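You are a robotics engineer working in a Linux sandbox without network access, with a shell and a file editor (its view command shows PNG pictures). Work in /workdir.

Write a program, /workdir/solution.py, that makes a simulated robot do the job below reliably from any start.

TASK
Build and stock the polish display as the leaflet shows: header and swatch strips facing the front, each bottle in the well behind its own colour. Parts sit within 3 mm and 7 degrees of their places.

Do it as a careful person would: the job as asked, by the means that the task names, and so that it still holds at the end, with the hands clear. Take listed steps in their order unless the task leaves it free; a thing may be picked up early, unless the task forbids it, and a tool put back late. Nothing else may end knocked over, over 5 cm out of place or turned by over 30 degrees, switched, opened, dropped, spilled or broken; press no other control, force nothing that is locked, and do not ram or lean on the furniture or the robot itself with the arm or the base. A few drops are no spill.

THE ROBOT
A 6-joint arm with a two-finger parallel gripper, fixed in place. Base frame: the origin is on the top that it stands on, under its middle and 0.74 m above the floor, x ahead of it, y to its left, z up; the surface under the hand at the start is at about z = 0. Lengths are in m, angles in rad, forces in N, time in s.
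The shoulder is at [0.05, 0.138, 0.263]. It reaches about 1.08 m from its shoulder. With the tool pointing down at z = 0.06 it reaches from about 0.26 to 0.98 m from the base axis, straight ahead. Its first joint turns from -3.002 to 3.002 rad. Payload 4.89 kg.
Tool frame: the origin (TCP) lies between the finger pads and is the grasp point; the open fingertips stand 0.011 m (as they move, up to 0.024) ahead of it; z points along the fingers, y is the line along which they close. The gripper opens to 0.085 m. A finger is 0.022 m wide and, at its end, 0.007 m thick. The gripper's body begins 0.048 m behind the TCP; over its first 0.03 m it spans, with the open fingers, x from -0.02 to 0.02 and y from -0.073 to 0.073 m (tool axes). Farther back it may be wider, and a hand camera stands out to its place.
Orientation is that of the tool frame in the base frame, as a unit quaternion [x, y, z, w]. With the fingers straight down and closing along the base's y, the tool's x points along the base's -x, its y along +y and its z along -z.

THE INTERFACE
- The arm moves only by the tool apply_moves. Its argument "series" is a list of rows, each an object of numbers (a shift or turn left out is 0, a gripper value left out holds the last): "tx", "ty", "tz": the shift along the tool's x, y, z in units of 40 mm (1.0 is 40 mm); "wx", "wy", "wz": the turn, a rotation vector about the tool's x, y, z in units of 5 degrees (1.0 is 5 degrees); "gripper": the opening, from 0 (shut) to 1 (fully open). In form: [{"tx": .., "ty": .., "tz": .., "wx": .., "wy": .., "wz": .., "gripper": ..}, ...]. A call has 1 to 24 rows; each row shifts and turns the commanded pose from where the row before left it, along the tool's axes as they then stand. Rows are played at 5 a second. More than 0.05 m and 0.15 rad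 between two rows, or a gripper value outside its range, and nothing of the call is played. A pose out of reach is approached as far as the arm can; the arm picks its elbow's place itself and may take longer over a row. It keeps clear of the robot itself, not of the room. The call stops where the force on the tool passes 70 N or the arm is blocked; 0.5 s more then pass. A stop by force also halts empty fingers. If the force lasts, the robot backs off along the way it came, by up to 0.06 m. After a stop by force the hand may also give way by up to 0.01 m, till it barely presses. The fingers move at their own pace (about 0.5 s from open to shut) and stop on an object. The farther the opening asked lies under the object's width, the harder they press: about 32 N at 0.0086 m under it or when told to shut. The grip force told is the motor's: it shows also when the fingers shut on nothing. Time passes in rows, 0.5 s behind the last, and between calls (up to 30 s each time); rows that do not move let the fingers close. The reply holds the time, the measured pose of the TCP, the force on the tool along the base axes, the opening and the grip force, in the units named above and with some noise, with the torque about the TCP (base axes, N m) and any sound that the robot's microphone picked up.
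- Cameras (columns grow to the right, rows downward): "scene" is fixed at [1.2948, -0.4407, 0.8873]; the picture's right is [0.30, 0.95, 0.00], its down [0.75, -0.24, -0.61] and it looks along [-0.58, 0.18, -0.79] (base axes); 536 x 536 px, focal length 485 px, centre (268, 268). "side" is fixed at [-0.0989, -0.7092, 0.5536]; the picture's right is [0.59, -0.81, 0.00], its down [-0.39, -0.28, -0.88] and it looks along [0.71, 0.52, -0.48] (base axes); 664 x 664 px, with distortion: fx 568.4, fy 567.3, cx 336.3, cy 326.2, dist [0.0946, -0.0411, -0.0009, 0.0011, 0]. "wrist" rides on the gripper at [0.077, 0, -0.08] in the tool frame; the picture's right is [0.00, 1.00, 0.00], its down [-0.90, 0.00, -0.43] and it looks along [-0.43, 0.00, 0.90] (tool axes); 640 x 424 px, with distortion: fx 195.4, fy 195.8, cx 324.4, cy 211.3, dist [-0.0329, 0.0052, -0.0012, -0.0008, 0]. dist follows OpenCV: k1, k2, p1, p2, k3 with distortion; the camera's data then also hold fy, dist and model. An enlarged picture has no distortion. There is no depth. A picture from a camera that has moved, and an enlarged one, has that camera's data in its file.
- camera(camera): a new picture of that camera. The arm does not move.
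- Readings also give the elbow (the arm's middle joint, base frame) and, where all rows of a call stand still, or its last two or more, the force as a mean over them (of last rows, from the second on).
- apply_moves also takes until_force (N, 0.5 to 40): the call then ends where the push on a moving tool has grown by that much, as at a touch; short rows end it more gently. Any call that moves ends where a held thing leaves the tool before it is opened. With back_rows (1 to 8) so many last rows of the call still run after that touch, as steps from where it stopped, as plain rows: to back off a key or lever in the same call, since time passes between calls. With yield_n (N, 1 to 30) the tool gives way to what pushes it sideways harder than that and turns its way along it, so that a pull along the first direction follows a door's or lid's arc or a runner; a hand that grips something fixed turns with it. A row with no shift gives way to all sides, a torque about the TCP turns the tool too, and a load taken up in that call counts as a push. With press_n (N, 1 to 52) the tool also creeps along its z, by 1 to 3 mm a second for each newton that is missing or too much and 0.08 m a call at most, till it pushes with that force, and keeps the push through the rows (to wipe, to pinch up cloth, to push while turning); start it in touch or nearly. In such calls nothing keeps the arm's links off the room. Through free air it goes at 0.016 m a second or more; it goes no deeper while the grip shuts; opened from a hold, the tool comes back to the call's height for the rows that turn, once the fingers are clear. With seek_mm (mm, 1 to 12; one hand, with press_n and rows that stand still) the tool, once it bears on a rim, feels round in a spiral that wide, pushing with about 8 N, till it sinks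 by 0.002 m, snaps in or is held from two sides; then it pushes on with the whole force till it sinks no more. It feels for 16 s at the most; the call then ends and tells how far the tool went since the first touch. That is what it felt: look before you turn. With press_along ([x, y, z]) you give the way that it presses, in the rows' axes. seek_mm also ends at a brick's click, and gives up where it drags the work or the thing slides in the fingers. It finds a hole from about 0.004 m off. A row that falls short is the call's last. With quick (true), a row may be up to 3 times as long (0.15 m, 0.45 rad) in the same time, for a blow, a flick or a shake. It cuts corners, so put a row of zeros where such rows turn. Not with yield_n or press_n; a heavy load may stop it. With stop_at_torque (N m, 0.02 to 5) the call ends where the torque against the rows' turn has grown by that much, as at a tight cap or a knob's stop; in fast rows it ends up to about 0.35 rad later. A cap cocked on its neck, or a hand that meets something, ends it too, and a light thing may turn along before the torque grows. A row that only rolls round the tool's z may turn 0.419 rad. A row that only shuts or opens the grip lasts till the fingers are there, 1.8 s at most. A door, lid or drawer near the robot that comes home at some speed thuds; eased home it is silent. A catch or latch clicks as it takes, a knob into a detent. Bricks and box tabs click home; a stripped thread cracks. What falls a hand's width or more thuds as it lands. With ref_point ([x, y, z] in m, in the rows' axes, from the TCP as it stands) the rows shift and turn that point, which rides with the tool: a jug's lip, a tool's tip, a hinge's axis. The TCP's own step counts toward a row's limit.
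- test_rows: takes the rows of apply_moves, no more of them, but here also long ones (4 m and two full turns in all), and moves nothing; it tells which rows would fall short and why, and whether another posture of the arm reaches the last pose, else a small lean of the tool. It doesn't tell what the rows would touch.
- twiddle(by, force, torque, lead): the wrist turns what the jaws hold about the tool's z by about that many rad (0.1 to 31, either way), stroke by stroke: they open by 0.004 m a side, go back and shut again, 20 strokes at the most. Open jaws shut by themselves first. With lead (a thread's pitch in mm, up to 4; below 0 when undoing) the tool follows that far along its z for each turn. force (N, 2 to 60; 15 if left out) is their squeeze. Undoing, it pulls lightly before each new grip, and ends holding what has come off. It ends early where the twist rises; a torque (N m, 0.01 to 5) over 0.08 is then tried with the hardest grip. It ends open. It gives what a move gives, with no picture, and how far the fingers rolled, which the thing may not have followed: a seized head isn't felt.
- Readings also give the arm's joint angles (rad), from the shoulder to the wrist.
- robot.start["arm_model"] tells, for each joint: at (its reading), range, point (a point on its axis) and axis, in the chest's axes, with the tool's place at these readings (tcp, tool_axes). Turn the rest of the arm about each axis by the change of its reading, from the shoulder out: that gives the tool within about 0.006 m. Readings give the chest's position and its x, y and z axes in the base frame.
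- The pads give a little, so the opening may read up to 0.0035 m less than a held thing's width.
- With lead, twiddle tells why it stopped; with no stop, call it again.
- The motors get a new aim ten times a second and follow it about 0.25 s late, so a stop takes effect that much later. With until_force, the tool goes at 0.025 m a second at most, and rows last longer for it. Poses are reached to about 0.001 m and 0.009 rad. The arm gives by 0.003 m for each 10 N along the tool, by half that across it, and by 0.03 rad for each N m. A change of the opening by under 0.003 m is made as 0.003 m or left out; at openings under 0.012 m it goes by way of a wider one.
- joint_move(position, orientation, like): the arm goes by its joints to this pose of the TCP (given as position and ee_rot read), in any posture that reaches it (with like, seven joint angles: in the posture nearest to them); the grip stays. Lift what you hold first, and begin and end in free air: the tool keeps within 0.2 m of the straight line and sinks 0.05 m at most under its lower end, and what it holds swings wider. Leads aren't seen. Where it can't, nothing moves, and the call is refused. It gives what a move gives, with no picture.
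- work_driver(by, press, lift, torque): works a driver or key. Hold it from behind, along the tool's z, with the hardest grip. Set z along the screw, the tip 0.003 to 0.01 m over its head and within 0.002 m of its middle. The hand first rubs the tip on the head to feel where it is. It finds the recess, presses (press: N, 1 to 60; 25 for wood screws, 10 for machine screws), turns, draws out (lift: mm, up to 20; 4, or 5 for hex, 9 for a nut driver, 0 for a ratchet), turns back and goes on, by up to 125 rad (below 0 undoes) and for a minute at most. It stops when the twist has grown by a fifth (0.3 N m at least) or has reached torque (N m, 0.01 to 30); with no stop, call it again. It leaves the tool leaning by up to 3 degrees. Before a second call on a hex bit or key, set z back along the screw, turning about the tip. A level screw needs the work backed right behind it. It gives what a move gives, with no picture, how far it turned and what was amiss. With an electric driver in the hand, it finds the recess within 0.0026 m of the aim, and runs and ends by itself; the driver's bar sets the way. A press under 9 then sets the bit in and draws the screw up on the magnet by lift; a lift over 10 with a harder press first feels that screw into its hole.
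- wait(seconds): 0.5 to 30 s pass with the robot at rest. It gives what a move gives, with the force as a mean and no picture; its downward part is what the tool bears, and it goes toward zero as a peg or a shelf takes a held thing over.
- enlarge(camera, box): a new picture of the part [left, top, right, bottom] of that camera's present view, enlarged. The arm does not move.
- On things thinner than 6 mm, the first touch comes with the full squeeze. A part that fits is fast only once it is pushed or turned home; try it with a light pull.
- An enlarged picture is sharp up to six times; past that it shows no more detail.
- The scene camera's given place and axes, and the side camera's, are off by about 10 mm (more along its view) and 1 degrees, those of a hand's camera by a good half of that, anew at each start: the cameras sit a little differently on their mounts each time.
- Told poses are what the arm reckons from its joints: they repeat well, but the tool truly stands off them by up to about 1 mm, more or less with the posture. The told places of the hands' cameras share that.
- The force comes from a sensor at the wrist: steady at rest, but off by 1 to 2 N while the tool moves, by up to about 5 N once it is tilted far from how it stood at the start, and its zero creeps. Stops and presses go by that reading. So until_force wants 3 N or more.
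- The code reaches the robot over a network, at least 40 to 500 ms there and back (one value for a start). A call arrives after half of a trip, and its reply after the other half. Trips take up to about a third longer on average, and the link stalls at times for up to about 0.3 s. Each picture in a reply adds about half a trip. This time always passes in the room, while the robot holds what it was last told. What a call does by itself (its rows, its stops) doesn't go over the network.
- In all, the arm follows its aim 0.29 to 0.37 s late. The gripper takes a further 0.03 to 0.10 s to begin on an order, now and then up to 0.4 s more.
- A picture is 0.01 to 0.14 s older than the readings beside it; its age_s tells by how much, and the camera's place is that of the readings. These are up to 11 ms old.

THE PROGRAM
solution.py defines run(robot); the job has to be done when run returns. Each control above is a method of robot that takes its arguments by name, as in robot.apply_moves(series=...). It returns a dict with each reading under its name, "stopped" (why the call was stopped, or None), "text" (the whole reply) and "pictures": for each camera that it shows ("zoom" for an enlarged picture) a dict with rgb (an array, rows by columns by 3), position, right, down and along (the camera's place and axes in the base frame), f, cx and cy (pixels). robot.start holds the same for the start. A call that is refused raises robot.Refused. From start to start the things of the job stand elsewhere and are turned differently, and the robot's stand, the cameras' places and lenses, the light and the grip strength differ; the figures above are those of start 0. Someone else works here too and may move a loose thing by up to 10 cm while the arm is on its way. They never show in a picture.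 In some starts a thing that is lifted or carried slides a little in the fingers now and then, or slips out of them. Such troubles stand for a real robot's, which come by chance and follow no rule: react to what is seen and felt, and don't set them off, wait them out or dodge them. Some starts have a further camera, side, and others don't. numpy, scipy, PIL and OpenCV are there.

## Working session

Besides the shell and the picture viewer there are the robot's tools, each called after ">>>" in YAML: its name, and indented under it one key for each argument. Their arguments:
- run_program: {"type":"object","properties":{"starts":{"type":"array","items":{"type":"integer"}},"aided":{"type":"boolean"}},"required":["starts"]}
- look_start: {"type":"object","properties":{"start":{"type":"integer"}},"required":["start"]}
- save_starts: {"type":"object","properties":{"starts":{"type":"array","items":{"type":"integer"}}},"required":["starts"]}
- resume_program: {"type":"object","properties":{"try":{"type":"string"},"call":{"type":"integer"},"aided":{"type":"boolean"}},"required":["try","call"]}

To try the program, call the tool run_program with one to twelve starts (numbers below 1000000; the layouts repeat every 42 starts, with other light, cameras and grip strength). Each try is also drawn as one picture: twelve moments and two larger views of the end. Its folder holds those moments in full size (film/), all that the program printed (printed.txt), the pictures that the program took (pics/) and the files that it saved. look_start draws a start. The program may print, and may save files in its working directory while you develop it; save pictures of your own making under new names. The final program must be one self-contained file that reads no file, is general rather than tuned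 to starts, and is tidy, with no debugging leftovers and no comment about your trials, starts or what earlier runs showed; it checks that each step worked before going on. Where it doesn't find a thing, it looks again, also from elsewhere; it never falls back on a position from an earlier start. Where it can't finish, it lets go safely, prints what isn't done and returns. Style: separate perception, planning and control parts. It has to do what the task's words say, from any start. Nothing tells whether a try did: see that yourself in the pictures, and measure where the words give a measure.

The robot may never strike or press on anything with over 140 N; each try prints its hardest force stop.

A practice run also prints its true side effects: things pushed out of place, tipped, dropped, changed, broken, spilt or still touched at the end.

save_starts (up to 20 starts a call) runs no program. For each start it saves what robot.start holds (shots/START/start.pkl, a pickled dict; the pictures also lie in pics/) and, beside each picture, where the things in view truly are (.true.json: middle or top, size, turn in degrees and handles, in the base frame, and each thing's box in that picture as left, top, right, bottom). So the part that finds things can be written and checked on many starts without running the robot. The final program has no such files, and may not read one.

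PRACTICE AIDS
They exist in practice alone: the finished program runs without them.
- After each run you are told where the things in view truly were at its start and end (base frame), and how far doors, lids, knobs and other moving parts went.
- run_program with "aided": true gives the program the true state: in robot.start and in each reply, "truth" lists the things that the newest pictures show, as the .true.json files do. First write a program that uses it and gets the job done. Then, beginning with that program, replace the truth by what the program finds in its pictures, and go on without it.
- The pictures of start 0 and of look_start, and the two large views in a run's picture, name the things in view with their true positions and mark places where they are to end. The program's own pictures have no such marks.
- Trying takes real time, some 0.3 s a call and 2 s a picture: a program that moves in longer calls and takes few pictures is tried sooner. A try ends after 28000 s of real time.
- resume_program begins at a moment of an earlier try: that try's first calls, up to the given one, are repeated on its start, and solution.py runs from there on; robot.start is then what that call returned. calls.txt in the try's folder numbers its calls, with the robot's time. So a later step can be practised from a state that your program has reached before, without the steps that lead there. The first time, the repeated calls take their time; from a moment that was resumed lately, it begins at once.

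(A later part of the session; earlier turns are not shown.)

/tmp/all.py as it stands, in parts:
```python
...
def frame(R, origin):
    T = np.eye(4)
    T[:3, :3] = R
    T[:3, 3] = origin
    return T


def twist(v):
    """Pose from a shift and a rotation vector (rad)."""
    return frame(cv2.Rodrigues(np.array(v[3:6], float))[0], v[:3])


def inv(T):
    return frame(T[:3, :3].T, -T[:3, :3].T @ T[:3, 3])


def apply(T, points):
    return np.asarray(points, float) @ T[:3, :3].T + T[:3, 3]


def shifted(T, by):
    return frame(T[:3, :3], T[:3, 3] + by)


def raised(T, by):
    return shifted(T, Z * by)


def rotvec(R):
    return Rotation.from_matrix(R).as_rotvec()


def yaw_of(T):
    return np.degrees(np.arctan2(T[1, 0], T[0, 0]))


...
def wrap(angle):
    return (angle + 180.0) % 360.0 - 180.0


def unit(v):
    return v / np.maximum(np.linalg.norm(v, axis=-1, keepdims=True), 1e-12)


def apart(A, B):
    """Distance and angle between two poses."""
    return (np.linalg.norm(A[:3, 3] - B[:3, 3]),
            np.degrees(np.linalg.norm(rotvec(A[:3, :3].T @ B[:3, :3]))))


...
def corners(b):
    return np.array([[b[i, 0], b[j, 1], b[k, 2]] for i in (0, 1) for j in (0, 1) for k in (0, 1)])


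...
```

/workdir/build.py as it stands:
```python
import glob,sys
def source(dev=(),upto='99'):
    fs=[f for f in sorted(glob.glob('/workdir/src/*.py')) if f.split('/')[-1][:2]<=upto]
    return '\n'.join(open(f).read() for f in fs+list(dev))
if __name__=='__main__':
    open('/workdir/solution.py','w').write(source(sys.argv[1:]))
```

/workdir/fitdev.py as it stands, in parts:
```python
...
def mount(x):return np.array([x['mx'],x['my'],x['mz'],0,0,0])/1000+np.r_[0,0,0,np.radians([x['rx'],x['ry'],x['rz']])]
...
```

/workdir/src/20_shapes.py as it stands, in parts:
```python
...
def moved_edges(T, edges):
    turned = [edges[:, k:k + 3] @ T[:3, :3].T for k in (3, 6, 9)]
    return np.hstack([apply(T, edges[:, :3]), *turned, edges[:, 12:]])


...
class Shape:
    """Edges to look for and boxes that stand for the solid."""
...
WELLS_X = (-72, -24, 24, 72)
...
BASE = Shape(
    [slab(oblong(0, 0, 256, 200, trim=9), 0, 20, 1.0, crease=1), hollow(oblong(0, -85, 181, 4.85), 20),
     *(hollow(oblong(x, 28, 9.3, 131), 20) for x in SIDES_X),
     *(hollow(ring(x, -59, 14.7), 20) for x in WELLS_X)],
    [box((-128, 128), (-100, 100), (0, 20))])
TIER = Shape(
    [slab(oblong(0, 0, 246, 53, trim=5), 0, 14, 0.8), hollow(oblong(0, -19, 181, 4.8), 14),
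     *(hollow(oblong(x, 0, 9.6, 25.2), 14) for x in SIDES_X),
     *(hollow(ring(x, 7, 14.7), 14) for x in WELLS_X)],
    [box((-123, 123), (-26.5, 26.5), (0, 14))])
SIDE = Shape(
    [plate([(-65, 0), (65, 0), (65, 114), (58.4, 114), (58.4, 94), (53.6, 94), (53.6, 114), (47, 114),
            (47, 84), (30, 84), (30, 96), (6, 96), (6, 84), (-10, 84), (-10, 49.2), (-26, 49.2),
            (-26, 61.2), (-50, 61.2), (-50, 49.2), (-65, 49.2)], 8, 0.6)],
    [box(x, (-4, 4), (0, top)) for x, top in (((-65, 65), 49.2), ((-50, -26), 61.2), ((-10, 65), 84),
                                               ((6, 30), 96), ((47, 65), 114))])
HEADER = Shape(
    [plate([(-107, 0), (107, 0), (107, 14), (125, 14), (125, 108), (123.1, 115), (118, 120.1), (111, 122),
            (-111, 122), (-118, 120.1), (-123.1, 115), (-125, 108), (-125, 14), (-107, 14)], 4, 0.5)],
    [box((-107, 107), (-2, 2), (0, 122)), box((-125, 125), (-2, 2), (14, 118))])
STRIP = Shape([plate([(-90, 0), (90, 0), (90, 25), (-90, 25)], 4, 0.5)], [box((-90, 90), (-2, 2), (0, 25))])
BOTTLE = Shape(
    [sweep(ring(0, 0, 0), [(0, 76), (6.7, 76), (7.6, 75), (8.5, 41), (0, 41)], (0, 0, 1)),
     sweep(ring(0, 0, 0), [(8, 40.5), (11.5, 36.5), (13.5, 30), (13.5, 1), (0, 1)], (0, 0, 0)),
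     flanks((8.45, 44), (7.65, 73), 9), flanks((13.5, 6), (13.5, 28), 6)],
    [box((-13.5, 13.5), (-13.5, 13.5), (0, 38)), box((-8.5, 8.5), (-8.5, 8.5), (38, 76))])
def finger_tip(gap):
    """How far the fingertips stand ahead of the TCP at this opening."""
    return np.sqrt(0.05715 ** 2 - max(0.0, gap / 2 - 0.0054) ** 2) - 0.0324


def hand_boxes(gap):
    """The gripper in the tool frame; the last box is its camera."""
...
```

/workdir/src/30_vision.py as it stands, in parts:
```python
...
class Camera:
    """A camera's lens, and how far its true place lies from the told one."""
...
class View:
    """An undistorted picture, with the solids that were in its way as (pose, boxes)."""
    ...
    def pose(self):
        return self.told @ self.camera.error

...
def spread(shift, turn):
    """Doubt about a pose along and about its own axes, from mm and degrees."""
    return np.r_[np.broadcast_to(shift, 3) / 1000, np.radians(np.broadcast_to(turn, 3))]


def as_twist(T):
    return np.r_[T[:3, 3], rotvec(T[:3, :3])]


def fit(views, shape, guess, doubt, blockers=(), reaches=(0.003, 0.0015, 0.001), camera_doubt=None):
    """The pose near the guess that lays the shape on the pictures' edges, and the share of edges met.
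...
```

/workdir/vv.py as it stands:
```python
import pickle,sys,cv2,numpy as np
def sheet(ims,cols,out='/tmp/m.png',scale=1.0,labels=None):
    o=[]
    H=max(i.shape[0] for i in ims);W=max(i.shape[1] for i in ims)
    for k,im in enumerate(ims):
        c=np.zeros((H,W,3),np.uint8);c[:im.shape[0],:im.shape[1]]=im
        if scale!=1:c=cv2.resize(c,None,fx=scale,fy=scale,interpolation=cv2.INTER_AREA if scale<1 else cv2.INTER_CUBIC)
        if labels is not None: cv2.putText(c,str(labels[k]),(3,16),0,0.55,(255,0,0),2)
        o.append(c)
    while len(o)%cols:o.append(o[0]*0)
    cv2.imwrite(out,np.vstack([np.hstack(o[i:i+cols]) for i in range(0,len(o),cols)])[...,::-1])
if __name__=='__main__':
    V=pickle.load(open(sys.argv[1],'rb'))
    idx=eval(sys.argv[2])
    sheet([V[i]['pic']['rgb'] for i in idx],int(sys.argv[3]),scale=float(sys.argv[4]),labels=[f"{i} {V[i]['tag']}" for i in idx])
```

```bash
cd /workdir; cat runs/012_start11/map.txt | sed 's/the arm would meet//; s/no clear posture reaches the last pose from here/NP/' | cut -c1-130; python - <<'E'
import pickle,cv2,numpy as np
from vv import sheet
ims=[]
for i in(0,11,15,8):
    s=pickle.load(open(f'/workdir/shots/{i}/start.pkl','rb'))
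    ims.append(s['pictures']['scene']['rgb'])
sheet(ims,2,scale=1.3)
E
```

```text
(0.212, -0.064) 157 0 row 3, 4 (row 3:  the robot's body; short by 0.029 m and 0.0 rad; NP; it does with the
(0.212, -0.064) 157 20 row 4 (row 4:  the robot's body; short by 0.028 m and 0.0 rad; NP; it does with the to
(0.212, -0.064) 157 35 every row is in reach
(0.212, -0.064) 157 50 every row is in reach
(0.212, -0.064) 112 35 row 4 (row 4:  the robot's body; short by 0.081 m and 0.0 rad; another posture of the arm reaches the last 
(0.212, -0.064) 202 35 every row is in reach
(0.212, -0.064) 337 -35 row 2, 3, 4 (row 2: joint 6 at its end (1 is at the shoulder); short by 0.001 m and 0.227 rad; another pos
(0.177, -0.136) 130 0 row 3, 4 (row 3:  the robot's body; short by 0.042 m and 0.0 rad; NP)
(0.177, -0.136) 130 20 row 4 (row 4:  the robot's body; short by 0.039 m and 0.0 rad; NP)
(0.177, -0.136) 130 35 row 4 (row 4:  the robot's body; short by 0.04 m and 0.0 rad; NP)
(0.177, -0.136) 130 50 row 4 (row 4:  the robot's body; short by 0.04 m and 0.0 rad; NP)
(0.177, -0.136) 85 35 row 4 (row 4:  the robot's body; short by 0.04 m and 0.0 rad; NP)
(0.177, -0.136) 175 35 every row is in reach
(0.177, -0.136) 310 -35 row 3, 4 (row 3: joint 6 at its end (1 is at the shoulder); short by 0.209 m and 0.017 rad; NP)
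(0.214, -0.136) 138 0 row 4 (row 4:  the robot's body; short by 0.086 m and 0.0 rad; another posture of the arm reaches the last p
(0.214, -0.136) 138 20 every row is in reach
(0.214, -0.136) 138 35 every row is in reach
(0.214, -0.136) 138 50 every row is in reach
(0.214, -0.136) 93 35 row 4 (row 4:  the robot's body; short by 0.004 m and 0.0 rad; NP; it does with the to
(0.214, -0.136) 183 35 every row is in reach
(0.214, -0.136) 318 -35 row 3, 4 (row 3: joint 6 at its end (1 is at the shoulder); short by 0.233 m and 0.017 rad; another postur
(0.106, -0.242) 100 0 row 4 (row 4:  the robot's body; short by 0.051 m and 0.0 rad; NP; it does with the to
(0.106, -0.242) 100 20 every row is in reach
(0.106, -0.242) 100 35 every row is in reach
(0.106, -0.242) 100 50 every row is in reach
(0.106, -0.242) 55 35 row 3, 4 (row 3:  the robot's body; short by 0.075 m and 0.0 rad; NP)
(0.106, -0.242) 145 35 row 4 (row 4:  the robot's body; short by 0.04 m and 0.0 rad; NP)
(0.106, -0.242) 280 -35 row 3, 4 (row 3: joint 6 at its end (1 is at the shoulder); short by 0.171 m and 0.0 rad; another posture 
(0.17, -0.238) 114 0 row 4 (row 4:  the robot's body; short by 0.026 m and 0.0 rad; NP; it does with the to
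(0.17, -0.238) 114 20 every row is in reach
(0.17, -0.238) 114 35 every row is in reach
(0.17, -0.238) 114 50 every row is in reach
(0.17, -0.238) 69 35 row 4 (row 4:  the robot's body; short by 0.033 m and 0.0 rad; NP; it does with the to
(0.17, -0.238) 159 35 every row is in reach
(0.17, -0.238) 294 -35 row 3, 4 (row 3: joint 6 at its end (1 is at the shoulder); short by 0.171 m and 0.017 rad; another posture
(0.25, -0.12) 147 0 row 4 (row 4:  the robot's body; short by 0.073 m and 0.0 rad; another posture of the arm reaches the last pos
(0.25, -0.12) 147 20 every row is in reach
(0.25, -0.12) 147 35 every row is in reach
(0.25, -0.12) 147 50 every row is in reach
(0.25, -0.12) 102 35 every row is in reach
(0.25, -0.12) 192 35 every row is in reach
(0.25, -0.12) 327 -35 row 2, 3, 4 (row 2: joint 6 at its end (1 is at the shoulder); short by 0.002 m and 0.105 rad; another postu
(0.3, -0.1) 157 0 row 4 (row 4:  the robot's body; short by 0.031 m and 0.0 rad; NP; it does with the to
(0.3, -0.1) 157 20 every row is in reach
(0.3, -0.1) 157 35 every row is in reach
(0.3, -0.1) 157 50 every row is in reach
(0.3, -0.1) 112 35 every row is in reach
(0.3, -0.1) 202 35 every row is in reach
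(0.3, -0.1) 337 -35 row 2, 3, 4 (row 2: joint 6 at its end (1 is at the shoulder); short by 0.001 m and 0.227 rad; another posture
```

View /tmp/m.png

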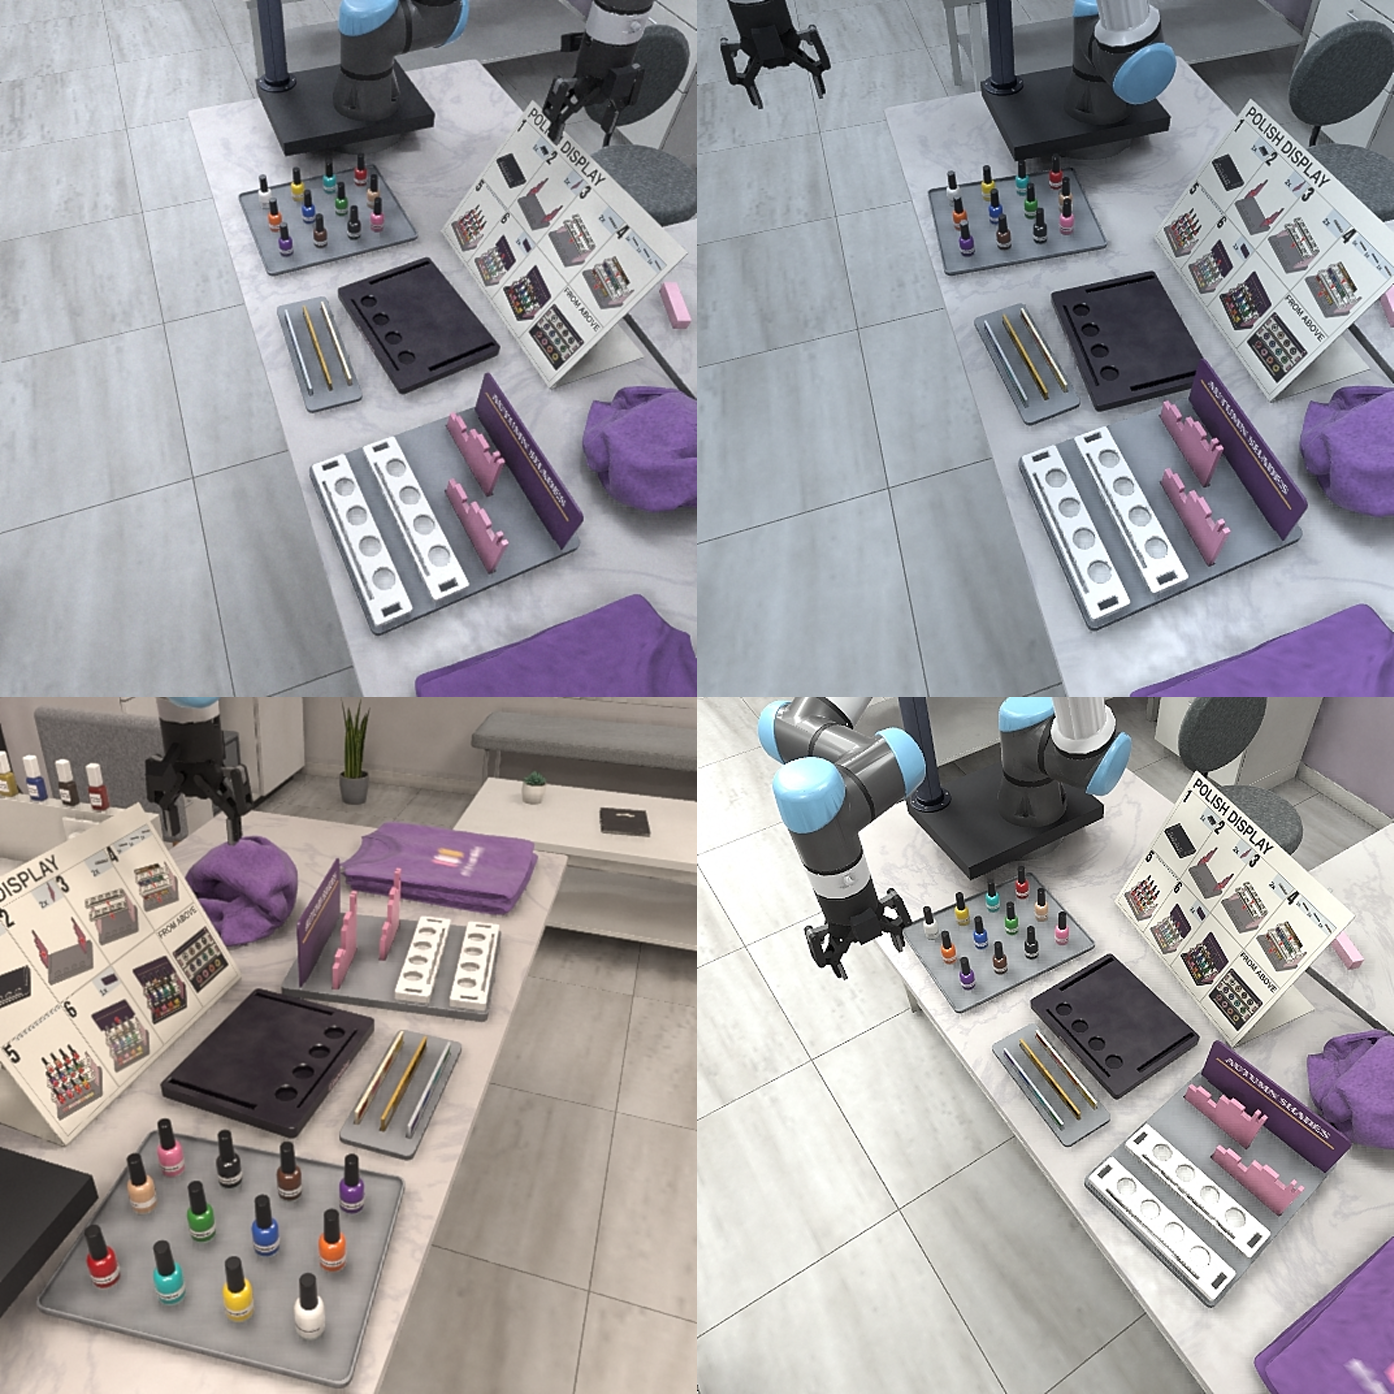

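```bash
cd /workdir; cat > src/50_plan.py <<'E'

# ----------------------------------------------------------------------------
# Planning: reach, clearance and routes
# ----------------------------------------------------------------------------
SHOULDER = np.array([0.06, 0.0, 0.263])
UPPER_ARM, FOREARM, WRIST_OFFSET, WRIST_LINK, HAND_LENGTH = 0.425, 0.392, 0.134, 0.1, 0.242
JOINT_RANGES = np.radians([(-165, 165), (-90, 108), (15, 155), (-60, 265), (25, 155), (-172, 172)])


def tool_pose(xyz, heading, tilt=0.0, roll=0.0):
    """Fingers down with the camera on the side of the heading; tilt swings the fingers that way."""
    return pose(xyz, heading, -tilt, 180) @ pose(roll=roll)


def heading_of(T):
    return np.degrees(np.arctan2(T[0, 1], -T[1, 1]))


def posture(T):
    """Joint angles for a tool pose, and points along the forearm and the wrist."""
    outer = T[:3, 3] - HAND_LENGTH * T[:3, 2]
    x, y, _ = outer - SHOULDER
    q1 = np.arctan2(y, x) - np.arcsin(min(1.0, WRIST_OFFSET / np.hypot(x, y)))
    ahead, left = np.array([np.cos(q1), np.sin(q1), 0]), np.array([-np.sin(q1), np.cos(q1), 0])
    link = unit(np.cross(T[:3, 2], left))
    inner = outer - WRIST_LINK * link
    out, up = (inner - SHOULDER) @ ahead, inner[2] - SHOULDER[2]
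    q3 = np.arccos(np.clip((out ** 2 + up ** 2 - UPPER_ARM ** 2 - FOREARM ** 2) / (2 * UPPER_ARM * FOREARM), -1, 1))
    q2 = np.arctan2(out, up) - np.arctan2(FOREARM * np.sin(q3), UPPER_ARM + FOREARM * np.cos(q3))
    q4, q5 = q2 + q3 + np.arctan2(link[2], link @ ahead), np.arccos(T[:3, 2] @ left)
    elbow = SHOULDER + UPPER_ARM * (np.sin(q2) * ahead + np.cos(q2) * Z)
    spine = np.vstack([np.linspace(elbow, inner - WRIST_OFFSET * left, 6), inner, outer])
    return np.array([q1, q2, q3, q4, q5, np.arctan2(link @ T[:3, 1], -link @ T[:3, 0])]), spine


def in_reach(T):
    q, spine = posture(T)
    clear_of_shoulder = np.hypot(*(spine[-1] - SHOULDER)[:2]) > 0.24
    return clear_of_shoulder and ((JOINT_RANGES[:, 0] < q) & (q < JOINT_RANGES[:, 1])).all()


def leg(A, B, step=0.045, turn_step=0.135):
    """Poses from A to B, eased at both ends; the wrist turns the way that its range allows."""
    change = np.degrees(posture(B)[0] - posture(A)[0])
    turn = wrap(heading_of(B) - heading_of(A))
    if abs(change[5]) > 90:
        turn += 360 * round((change[0] - change[5] - turn) / 360)
    rest = rotvec((pose(yaw=turn) @ A)[:3, :3].T @ B[:3, :3])
    length = max(apart(A, B)[0] / step, (np.radians(abs(turn)) + np.linalg.norm(rest)) / turn_step)
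    k = np.arange(int(np.ceil(length)) + 2)
    pace = np.minimum(3, np.minimum(k + 1, len(k) - k))
    return [frame((pose(yaw=s * turn) @ A @ twist([0, 0, 0, *(s * rest)]))[:3, :3],
                  A[:3, 3] + s * (B - A)[:3, 3]) for s in np.cumsum(pace) / pace.sum()]


def skin(boxes, step=0.007):
    """Points spread over the faces of boxes."""
    points = []
    for low, high in boxes:
        grid = np.stack(np.meshgrid(*(np.linspace(a, b, 2 + int((b - a) / step)) for a, b in zip(low, high))), -1)
        points.append(grid[((grid == low) | (grid == high)).any(-1)])
    return np.vstack(points)


def distance_to(points, T, boxes):
    beyond = np.abs(apply(inv(T), points)[:, None] - boxes.mean(1)) - (boxes[:, 1] - boxes[:, 0]) / 2
    return (np.linalg.norm(np.maximum(beyond, 0), axis=2) + np.minimum(beyond.max(2), 0)).min(1)


def clearance(T, points, solids):
    """How far the arm, and the points that ride on its tool, stay from the solids (5 cm at most)."""
    points, spine, least = apply(T, points), posture(T)[1], 0.05
    low, high = points.min(0) - least, points.max(0) + least
    for place, boxes in solids:
        least = min(least, distance_to(spine, place, boxes).min() - 0.065)
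        hull = apply(place, corners(np.array([boxes[:, 0].min(0), boxes[:, 1].max(0)])))
        if (hull.min(0) < high).all() and (hull.max(0) > low).all():
            near = ((points > hull.min(0) - 0.05) & (points < hull.max(0) + 0.05)).all(1)
            least = min(least, distance_to(points[near], place, boxes).min(initial=1.0))
    return least


def routes(start, goal, points, solids):
    """Ways from start to goal that keep clear, lowest first: up, across and down."""
    ends = [min(0.012, clearance(T, points, solids) - 0.002) for T in (start, goal)]
    span = goal[:3, 3] - start[:3, 3]

    def clear(poses, margin, floor=-1.0):
        return all(in_reach(T) and apply(T, points)[:, 2].min() > floor
                   and clearance(T, points, solids) > margin for T in poses)

    floor = min(0.05, *(apply(T, points)[:, 2].min() - 0.002 for T in (start, goal)))
    if clear(leg(start, goal, 0.02), 0.015 if np.linalg.norm(span) > 0.05 else min(ends), floor):
        yield leg(start, goal)
    lowest = min(start[2, 3], goal[2, 3])
    for height, ramp, (swing_a, swing_b) in product(lowest + np.arange(0.02, 0.42, 0.025), (0, 0.3),
                                                    ((0, 0), (0, 1), (1, 0))):
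        first = shifted(start, ramp * span * [1, 1, 0] + Z * max(0, height - start[2, 3]))
        last = raised(goal, max(0, height - goal[2, 3]))
        stops = [first, last]
        if swing_a or swing_b:
            stops.insert(1, frame((first if swing_a else last)[:3, :3], (first + last)[:3, 3] / 2))
        if (all(in_reach(T) for T in stops)
                and all(clear(leg(A, B, 0.02), 0.018, 0.05) for A, B in zip(stops, stops[1:]))
                and clear(leg(start, first, 0.02), ends[0]) and clear(leg(last, goal, 0.02), ends[1])):
            stops = [start, *stops, goal]
            yield [T for A, B in zip(stops, stops[1:]) if max(apart(A, B)) > 1e-4 for T in leg(A, B)]
E
cat > src/60_arm.py <<'E'

# ----------------------------------------------------------------------------
# Control: the arm, the gripper and the cameras
# ----------------------------------------------------------------------------
class Arm:
    """Follows lists of tool poses and keeps the latest readings."""

    def __init__(self, robot):
        self.robot = robot
        self.read(robot.start)
        self.aim = self.pose

    def read(self, reply):
        self.reply = reply
        self.pose = frame(Rotation.from_quat(reply["ee_rot"]).as_matrix(), reply["position"])
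        self.gap, self.force = reply["finger_gap"], np.array(reply["ft_force"])

    @staticmethod
    def rows(start, poses):
        units = np.repeat([0.04, np.radians(5)], 3)
        return [dict(zip(("tx", "ty", "tz", "wx", "wy", "wz"), (as_twist(inv(A) @ B) / units).tolist()))
                for A, B in zip([start, *poses], poses)]

    def can_follow(self, poses):
        """The robot's own word on whether it reaches these poses in turn."""
        picked = poses[::-int(np.ceil(len(poses) / 24))][::-1]
        try:
            return "fall short" not in self.robot.test_rows(series=self.rows(self.aim, picked))["text"]
        except self.robot.Refused:
            return False

    def follow(self, poses, gap=None, **guard):
        """Goes through the poses, one a row. False if something stopped it."""
        for k in range(0, len(poses), 24):
            series = self.rows(self.aim, poses[k:k + 24])
            if gap is not None:
                series[0]["gripper"] = gap / 0.085
            self.read(self.robot.apply_moves(series=series, **guard))
            if self.reply["stopped"]:
                self.aim = self.pose
                return False
            self.aim = poses[k:k + 24][-1]
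        return True

    def settle(self):
        """Lets the arm come to rest in free air, and drops any drift of the aim from the readings."""
        self.read(self.robot.wait(seconds=0.5))
        distance, angle = apart(self.aim, self.pose)
        if distance > 0.001 or angle > 0.5:
            self.aim = self.pose

    def go(self, goal, **guard):
        return self.follow(leg(self.aim, goal), **guard)

    def feel(self, goal, force, step):
        """Creeps to the goal. False if the push grew by the force before that."""
        count = int(np.ceil(apart(self.aim, goal)[0] / step)) or 1
        line = np.linspace(self.aim[:3, 3], goal[:3, 3], count + 1)[1:]
        return self.follow([frame(goal[:3, :3], xyz) for xyz in line], until_force=force)

    def grip(self, gap):
        self.follow([self.aim], gap)


class Eyes:
    """Takes pictures of given points."""

    def __init__(self, robot, arm):
        self.robot, self.arm = robot, arm
        self.cameras = {name: Camera(name, picture) for name, picture in robot.start["pictures"].items()}
        self.wrist = self.cameras["wrist"]
        self.mount = inv(arm.pose) @ self.wrist.told

    def look(self, points, name="wrist"):
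        """A list with a picture of the points, empty if the camera does not face them."""
        camera, hand = self.cameras[name], hand_boxes(self.arm.gap)
        on_hand = camera is self.wrist
        window = camera.window(self.arm.pose @ self.mount if on_hand else camera.told, points)
        if window is None:
            return []
        picture = self.robot.enlarge(camera=name, box=window)["pictures"]["zoom"]
        return [View(camera, picture, [(self.arm.pose, hand[:-1] if on_hand else hand)])]
E
cat > src/70_job.py <<'E'

# ----------------------------------------------------------------------------
# The job
# ----------------------------------------------------------------------------
class Setback(Exception):
    """A step did not work."""


class Kind:
    """How a sort of part is handled.

    width and opening: its size across the fingers, and their gap round it;
    spots: where the fingertips may go (x, z); tilt: the favoured tilt of the hand;
    entry: how far it slides from the first touch to its seat. All in mm and degrees.
    """

    def __init__(self, shape, width, opening, spots, tilt, entry):
        self.shape, self.tilt, self.spots = shape, tilt, np.array(spots) / 1000
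        self.width, self.opening, self.entry = width / 1000, opening / 1000, entry / 1000


KINDS = {
    "base": Kind(BASE, 0, 0, [], 0, 0),
    "side": Kind(SIDE, 8, 22, [(16, 72), (18, 78)], 5, 14),
    "tier": Kind(TIER, 53, 64, [(0, 1.5), (-20, 1.5), (20, 1.5)], 0, 12),
    "strip": Kind(STRIP, 4, 18, [(0, 13)], 10, 8),
    "bottle": Kind(BOTTLE, 16.5, 32, [(0, 48)], 10, 8),
    "header": Kind(HEADER, 4, 20, [(0, 98)], 25, 34),
}
ROWS = [pose((0, -0.066, 0.006)), pose((0, -0.010, 0.0552)), pose((0, 0.046, 0.090))]


class Part:
    def __init__(self, name, kind, T):
        self.name, self.kind, self.pose = name, KINDS[kind], T
        self.shape = self.kind.shape
        self.fitted = False

    def extent(self, margin=0.008):
        return apply(self.pose, corners(self.shape.bounds + [[-margin], [margin]]))


def grasp_pose(kind, spot, heading, tilt):
    """The tool's pose in the part's frame that puts the lowest corner of the fingertips at the spot."""
    tips = tool_pose((spot[0], 0, spot[1] + 0.011 * np.sin(np.radians(abs(tilt)))), heading, tilt)
    return tips @ pose((0, 0, -finger_tip(kind.width)))


class Job:
    def __init__(self, robot):
        self.arm = Arm(robot)
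        self.eyes = Eyes(robot, self.arm)
        self.parts, self.base, self.held, self.hold = [], None, None, None

    def solids(self, *without):
        return [(p.pose, p.shape.boxes) for p in self.parts if p is not self.held and p not in without]

    def travel(self, goal, gap=None):
        points = skin(hand_boxes(max(self.arm.gap, gap or 0)), 0.012)
        if self.held:
            points = np.vstack([points, apply(self.hold, skin(self.held.shape.boxes, 0.012))])
        for _, path in zip(range(12), routes(self.arm.aim, goal, points, self.solids())):
            if self.arm.can_follow(path):
                if not self.arm.follow(path, gap):
                    raise Setback("the move was stopped: " + self.arm.reply["stopped"])
                return self.arm.settle()
        raise Setback("no clear way")

    def viewpoint(self, target, heading, tilt, distance, roll=0):
        T = tool_pose(target, heading, tilt, roll)
        return T @ pose(-self.eyes.mount[:3, 3] - distance * unit(np.array([-0.12, 0, 1])))

    def calibrate(self):
        centre, views = apply(self.base.pose, (0, 0, 0.02)), []
        outward = np.degrees(np.arctan2(centre[1], centre[0] - SHOULDER[0]))
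        for turn, tilt, roll in ((180, 0, 0), (270, 25, 0), (300, -10, 20), (120, 25, 0), (60, 0, 0)):
            self.travel(self.viewpoint(centre, outward + turn, tilt, 0.27, roll))
            views += self.eyes.look(self.base.extent())
        self.base.pose, support = fit(views, BASE, self.base.pose, spread(20, (0.15, 0.15, 5)),
                                      reaches=(0.012, 0.008, 0.005, 0.003, 0.0015, 0.001, 0.001),
                                      camera_doubt=spread(8, 1))
        log("calibrated", ps(self.base.pose), support, as_twist(self.eyes.wrist.error) * np.repeat([1e3, 57.3], 3))

    def choose_grasp(self, part, place):
        kind, options = part.kind, []
        round_part = part.shape is BOTTLE
        solids, hand = self.solids(part), skin(hand_boxes(kind.opening))
        for (k, spot), heading, tilt in product(enumerate(kind.spots), (0,) if round_part else (0, 180), range(-10, 46, 5)):
            G = grasp_pose(kind, spot, heading, tilt)
            for spin in range(0, 360, 15) if round_part else (0,):
                start = pose(part.pose[:3, 3], spin) if round_part else part.pose
                if in_reach(start @ G) and in_reach(raised(start @ G, 0.07)):
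                    q = posture(start @ G)[0]
                    strain = 40 * max(0, q[2] - 2.35) + (abs(q[5]) * 2 if round_part else 0)
                    options.append((abs(tilt - kind.tilt) + 12 * k + strain, G, start))
        options.sort(key=lambda option: option[0])
        for margin in (0.006, 0.002, -0.003):
            for _, G, start in options:
                goals = [place @ pose(yaw=spin) for spin in ((-90, 90) if round_part else (0,))]
                goals = [goal for goal in goals if in_reach(goal @ G) and in_reach(raised(goal @ G, 0.07))
                         and clearance(goal @ G, hand, solids) > margin]
                if (goals and clearance(start @ G, hand, solids) > margin
                        and self.arm.can_follow(leg(self.arm.aim, raised(start @ G, 0.2)) + [start @ G] * 1)):
                    part.pose = start
                    return G, inv(place) @ max(goals, key=lambda goal: round(clearance(goal @ G, hand, solids), 2))
        raise Setback("no way to take it")

    def pick(self, part, G):
        kind, arm = part.kind, self.arm
        above = part.shape.bounds[1, 2] - apply(G, Z * finger_tip(kind.width))[2] + 0.025
        self.travel(raised(part.pose @ G, above), kind.opening)
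        views = self.eyes.look(part.extent())
        before = part.pose
        part.pose, support = fit(views, part.shape, part.pose, spread((5, 5, 0.3), (0.3, 0.1, 3)), self.solids(part))
        log("pick", part.name, ps(part.pose), ps(inv(before) @ part.pose), round(support, 2), "tilt", ps(G))
        arm.go(raised(part.pose @ G, above - 0.02))
        if not arm.feel(part.pose @ G, 8, 0.005):
            raise Setback("touched something on the way down")
        arm.settle()
        miss = as_twist(inv(part.pose @ G) @ arm.pose)
        arm.grip(0)
        log("  gripped", arm.gap, arm.reply["grasp_force"], arm.force, miss * np.repeat([1e3, 57.3], 3))
        self.hold = inv(G @ twist(miss * [1, 0, 1, 0, 1, 0]))
        self.held = part
        if not arm.follow(leg(arm.aim, raised(arm.aim, 0.03), 0.015)):
            raise Setback("lift stopped: " + arm.reply["stopped"])
        arm.settle()
        log("  lifted", arm.gap, arm.force, arm.reply["ft_torque"])
        self.check_hold(self.eyes.look(self.held_extent()))

    def held_extent(self):
        self.held.pose = self.arm.pose @ self.hold
        return self.held.extent()

    def check_hold(self, views):
        T, support = fit(views, self.held.shape, self.arm.pose @ self.hold, spread((3, 0.5, 1), (0.3, 1, 0.4)))
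        log("  in hand", ps(inv(self.arm.pose @ self.hold) @ T), round(support, 2))
        truth_log(self, self.held, self.arm.pose @ self.hold)

    def display(self):
        members = [p for p in self.parts if p.fitted]
        edges = [moved_edges(inv(self.base.pose) @ p.pose, p.shape.edges) for p in members]
        return Shape(edges, BASE.boxes), members

    def locate_display(self, views):
        shape, members = self.display()
        blockers = [(p.pose, p.shape.cores) for p in self.parts if p is not self.held]
        if self.held:
            blockers.append((self.arm.pose @ self.hold, self.held.shape.boxes))
        T, support = fit(views, shape, self.base.pose, spread((5, 5, 0.2), (0.05, 0.05, 3)), blockers)
        log("  display", ps(inv(self.base.pose) @ T), round(support, 2))
        motion = T @ inv(self.base.pose)
        for p in members:
            p.pose = motion @ p.pose

    def put(self, part, place):
        kind, arm = part.kind, self.arm
        goal = lambda: self.base.pose @ place @ inv(self.hold)
        self.travel(raised(goal(), kind.entry + 0.02))
        views = self.eyes.look(np.vstack([self.base.extent(), self.held_extent()]))
        self.locate_display(views)
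        self.check_hold(self.eyes.look(self.held_extent()))
        for attempt, (dx, dy) in enumerate([(0, 0), (1, 0), (-1, 0), (0, 1), (0, -1)]):
            seat = shifted(goal(), (self.base.pose @ place)[:3, :3] @ [dx * 0.001, dy * 0.001, 0])
            arm.go(raised(seat, kind.entry + 0.004))
            arm.settle()
            log("  over", ps(inv(self.base.pose @ place) @ arm.pose @ self.hold), arm.force, arm.reply["ft_torque"])
            reached = arm.feel(raised(seat, -0.004), 6, 0.002)
            rest = inv(self.base.pose @ place) @ arm.pose @ self.hold
            log("  down", reached, ps(rest), arm.force, arm.reply["ft_torque"], arm.reply["stopped"])
            if rest[2, 3] < 0.004:
                break
            arm.go(raised(arm.aim, 0.005))
        arm.grip(kind.opening)
        part.pose, part.fitted, self.held = self.base.pose @ place, True, None
        arm.follow(leg(arm.aim, raised(arm.aim, 0.05), 0.025))
        arm.settle()
        views = self.eyes.look(part.extent())
        T, support = fit(views, part.shape, part.pose, spread((2, 2, 0.5), (1, 0.3, 1)), self.solids(part))
        log("  seated", ps(inv(part.pose) @ T), round(support, 2))
        truth_log(self, part, part.pose)

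    def install(self, part, place):
        G, spin = self.choose_grasp(part, self.base.pose @ place)
        self.pick(part, G)
        self.put(part, place @ spin)
E
cat > aided.py <<'E'
import time,pickle
np.set_printoptions(precision=2,suppress=True,linewidth=170)
STATE={}
def ps(T):
    e=Rotation.from_matrix(T[:3,:3]).as_euler('ZYX',degrees=True)
    return '(%.1f %.1f %.1f | %.1f %.1f %.1f)'%(*(T[:3,3]*1000),*e)
def log(*a): print('%5.0f #%d'%(STATE['job'].arm.reply['time_s'],len(STATE['pics'])),*[round(x,4) if isinstance(x,float) else x for x in a],flush=True)
def truth_log(job,part,T):
    tr=STATE.get('truth')
    if not tr: return
    c=apply(T,part.shape.bounds.mean(0));size=sorted(part.shape.bounds[1]-part.shape.bounds[0])
    same=[t for t in tr if np.allclose(sorted(t['size']),size,atol=0.002)]
    if same:
        t=min(same,key=lambda t:np.linalg.norm(t['centre']-c))
        log('    truth',t['name'],(t['centre']-c)@T[:3,:3]*1000,'yaw %.1f'%wrap(t['yaw']-yaw_of(T)),'tilt',t['tilt'])
def spy(robot):
    STATE['pics']=[]
    enlarge=robot.enlarge
    def look(**kw):
        r=enlarge(**kw);j=STATE['job']
        if 'truth' in r: STATE['truth']=r['truth'] if isinstance(r['truth'],list) else r['truth']['things']
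        STATE['pics'].append(dict(camera=kw['camera'],tool=j.arm.pose,gap=j.arm.gap,held=j.held and j.held.name,hold=j.hold,error=j.eyes.wrist.error,parts=[(p.name,p.pose,p.fitted) for p in j.parts],truth=STATE.get('truth'),pic={k:v for k,v in r['pictures']['zoom'].items() if k!='rgb'}))
        return r
    robot.enlarge=look
def run(robot):
    spy(robot)
    job=STATE['job']=Job(robot)
    tr=robot.start['truth'];tr=tr if isinstance(tr,list) else tr['things']
    P=lambda t:pose((*t['centre'][:2],t['foot_top_z'][0]),t['yaw'])
    get=lambda w:[P(t) for t in tr if w in t['name'].split()]
    job.base=Part('base','base',get('base')[0]);job.base.fitted=True
    sides=[Part('side','side',T) for T in sorted(get('side'),key=lambda T:np.hypot(*T[:2,3]))]
    tiers=[Part('tier','tier',T) for T in sorted(get('tier'),key=lambda T:np.hypot(*T[:2,3]))]
    header=Part('header','header',get('header')[0])
    c,s=get('cream')[0],get('silver')[0]
    strips=[Part('cream','strip',c),Part('silver','strip',s),Part('gold','strip',frame(c[:3,:3],(c+s)[:3,3]/2))]
    B={n:get(n)[0] for n in 'red pink orange yellow purple blue teal green'.split()}
    u=(B['green']-B['teal'])[:3,3];v=(B['teal']-B['yellow'])[:3,3]
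    B.update(white=shifted(B['yellow'],-v),nude=shifted(B['red'],u),brown=shifted(B['blue'],u),black=shifted(B['green'],u))
    bottles=[Part(n,'bottle',B[n]) for n in 'red pink orange yellow purple blue teal green white nude brown black'.split()]
    job.parts=[job.base,*sides,*tiers,header,*strips,*bottles]
    try:
        job.arm.go(raised(job.arm.aim,0.36-job.arm.aim[2,3]))
        job.calibrate()
        xs=sorted((-0.112,0.112),key=lambda x:np.linalg.norm(apply(job.base.pose,(x,0,0))-sides[0].pose[:3,3]))
        for p,x in zip(sides,xs): job.install(p,pose((x,0.028,0.006),90))
        for p,T in zip(tiers,ROWS[1:]): job.install(p,T)
        for p,T in zip(strips,ROWS): job.install(p,T@pose((0,-0.019,0.006)))
        for k,p in enumerate(bottles): job.install(p,ROWS[k//4]@pose((WELLS_X[k%4]/1000,0.007,0.006)))
        job.install(header,pose((0,0.084,0.086)))
    except Setback as e:
        log('SETBACK',e,job.arm.reply['text'])
    finally:
        pickle.dump(STATE['pics'],open('log.pkl','wb'))
E
python build.py aided.py; python -c "import solution"
```

```text
(no output)
```

>>> run_program:
  starts: [0]
  aided: true

```text
start 0: the program ran to its end; ended at 855 s after 614 calls; force stops 0; side effects: none; picture: runs/013_start0/film.png
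truly, at the start (base frame, m): display base middle [0.625, -0.099, 0.01], turned 8.0 degrees; stepped side middle [0.914, -0.127, 0.061], turned 4.0 degrees; display tier middle [0.977, -0.327, 0.023], turned 4.0 degrees; stepped side middle [1.017, -0.174, 0.061], turned 4.0 degrees; display tier middle [0.972, -0.244, 0.023], turned 4.0 degrees; header panel middle [0.96, -0.071, 0.065], turned 4.0 degrees; red lacquer bottle middle [0.212, -0.064, 0.042], turned 1.0 degrees; pink lacquer bottle middle [0.362, -0.079, 0.042], turned 131.0 degrees; orange lacquer bottle middle [0.296, -0.278, 0.042], turned 1.0 degrees; yellow lacquer bottle middle [0.216, -0.208, 0.042], turned 1.0 degrees; cream swatch strip middle [0.633, -0.254, 0.017], turned -1.0 degrees; purple lacquer bottle middle [0.374, -0.276, 0.042], turned 1.0 degrees; blue lacquer bottle middle [0.294, -0.206, 0.042], turned 1.0 degrees; teal lacquer bottle middle [0.214, -0.136, 0.042], turned 1.0 degrees; green lacquer bottle middle [0.292, -0.134, 0.042], turned 1.0 degrees; silver swatch strip middle [0.631, -0.322, 0.017], turned -1.0 degrees
truly, at the end (base frame, m): display base middle [0.626, -0.099, 0.01], turned 8.0 degrees; stepped side middle [0.733, -0.056, 0.063], turned 98.0 degrees; display tier middle [0.62, -0.052, 0.097], turned 8.0 degrees; stepped side middle [0.511, -0.086, 0.063], turned 98.0 degrees; display tier middle [0.628, -0.108, 0.062], turned 8.0 degrees; header panel middle [0.616, -0.014, 0.149], turned 7.0 degrees; red lacquer bottle middle [0.562, -0.167, 0.048], turned -60.0 degrees; pink lacquer bottle middle [0.609, -0.161, 0.048], turned -105.0 degrees; orange lacquer bottle middle [0.656, -0.154, 0.048], turned 166.0 degrees; yellow lacquer bottle middle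 [0.706, -0.148, 0.048], turned 174.0 degrees; cream swatch strip middle [0.637, -0.184, 0.025], turned 8.0 degrees; purple lacquer bottle middle [0.555, -0.112, 0.097], turned -21.0 degrees; blue lacquer bottle middle [0.604, -0.104, 0.097], turned 159.0 degrees; teal lacquer bottle middle [0.652, -0.098, 0.097], turned 163.0 degrees; green lacquer bottle middle [0.699, -0.092, 0.097], turned 159.0 degrees; silver swatch strip middle [0.631, -0.127, 0.074], turned 8.0 degrees

  771 #94   down False (-0.1 -0.3 -1.8 | 0.4 0.2 -0.0) [ 0.  -0.1  1.8] [0.0, 0.15, -0.02] stopped in row 9: the force on the tool changed by as much as was asked; the commanded pose now lies on the row's line, as far along as the tool got
  776 #95   seated (0.8 0.8 0.0 | 0.0 0.0 -0.0) 0.71
  776 #95     truth teal lacquer bottle [ 56.6    1.11 -36.96] yaw -114.1 tilt 0
  786 #96 pick black (369.7 -131.6 4.0 | 135.0 -0.0 -0.0) (0.5 -0.1 0.0 | -0.0 -0.0 -0.0) 0.62 tilt (-4.3 0.0 74.2 | 0.0 -10.0 180.0)
  792 #96   gripped 0.0168 31.8 [-0.4  0.2  1.3] [-0.17  0.23 -0.19 -0.25  0.27  0.41]
  795 #96   lifted 0.0168 [-0.9 -0.4  0.9] [0.02, -0.14, -0.03]
  795 #97   in hand (-0.0 -0.0 0.0 | 0.0 0.3 0.0) 0.58
  795 #97     truth purple lacquer bottle [-116.13 -145.57   24.64] yaw -155.5 tilt 0
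  805 #98   display (-0.1 0.4 -0.2 | 0.1 0.0 -0.0) 0.54
  805 #99   in hand (-0.3 0.6 -0.1 | 0.0 0.2 -0.1) 0.51
  805 #99     truth green lacquer bottle [ 57.5    0.47 -64.62] yaw -118.2 tilt 0
  808 #99   over (0.7 0.3 12.3 | 0.1 -0.1 0.1) [ 1.  -0.3  0.3] [0.04, 0.15, -0.03]
  811 #99   down False (0.6 0.2 -1.1 | -0.0 -0.1 0.1) [0.1 0.1 2.1] [-0.01, 0.14, -0.02] stopped in row 9: the force on the tool changed by as much as was asked; the commanded pose now lies on the row's line, as far along as the tool got
  815 #100   seated (1.3 1.1 0.0 | 0.0 0.0 0.1) 0.68
  815 #100     truth green lacquer bottle [ 57.04   0.54 -36.6 ] yaw -118.2 tilt 0
  827 #101 pick header (959.8 -69.8 4.0 | 3.0 -0.0 -0.0) (-0.1 1.2 0.0 | -1.0 -0.0 -0.0) 0.68 tilt (-10.5 0.0 125.1 | 0.0 -25.0 180.0)
  833 #101   gripped 0.004 28.8 [-0.1 -1.9 -0.1] [-0.23 -0.67 -0.13  0.25 -0.15 -0.35]
  836 #101   lifted 0.004 [ 0.3 -0.7 -2.5] [0.07, -0.01, 0.04]
  836 #102   in hand (0.2 0.3 -0.0 | -0.2 0.0 -0.2) 0.61
  836 #102     truth header panel [0.22 0.48 0.3 ] yaw -0.1 tilt 0
  842 #103   display (-0.8 0.3 -0.1 | -0.2 0.0 -0.0) 0.6
  842 #104   in hand (0.2 0.3 -0.1 | -0.2 0.0 -0.2) 0.68
  842 #104     truth header panel [ 0.07  0.44 -0.24] yaw -0.3 tilt 0
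  846 #104   over (-0.5 -1.3 37.6 | 0.3 -0.1 -0.3) [-0.7  0.  -1.9] [-0.01, -0.11, 0.01]
  851 #104   down False (-0.3 -1.8 2.9 | 0.2 -0.2 -0.3) [-0.1 -1.3  0.1] [0.0, -0.14, 0.2] stopped in row 21: the force on the tool changed by as much as was asked; the commanded pose now lies on the row's line, as far along as the tool got
  855 #105   seated (0.0 0.2 -0.0 | 0.2 0.0 -0.1) 0.74
  855 #105     truth header panel [ 0.08 -0.97  2.83] yaw 0.1 tilt 1
```

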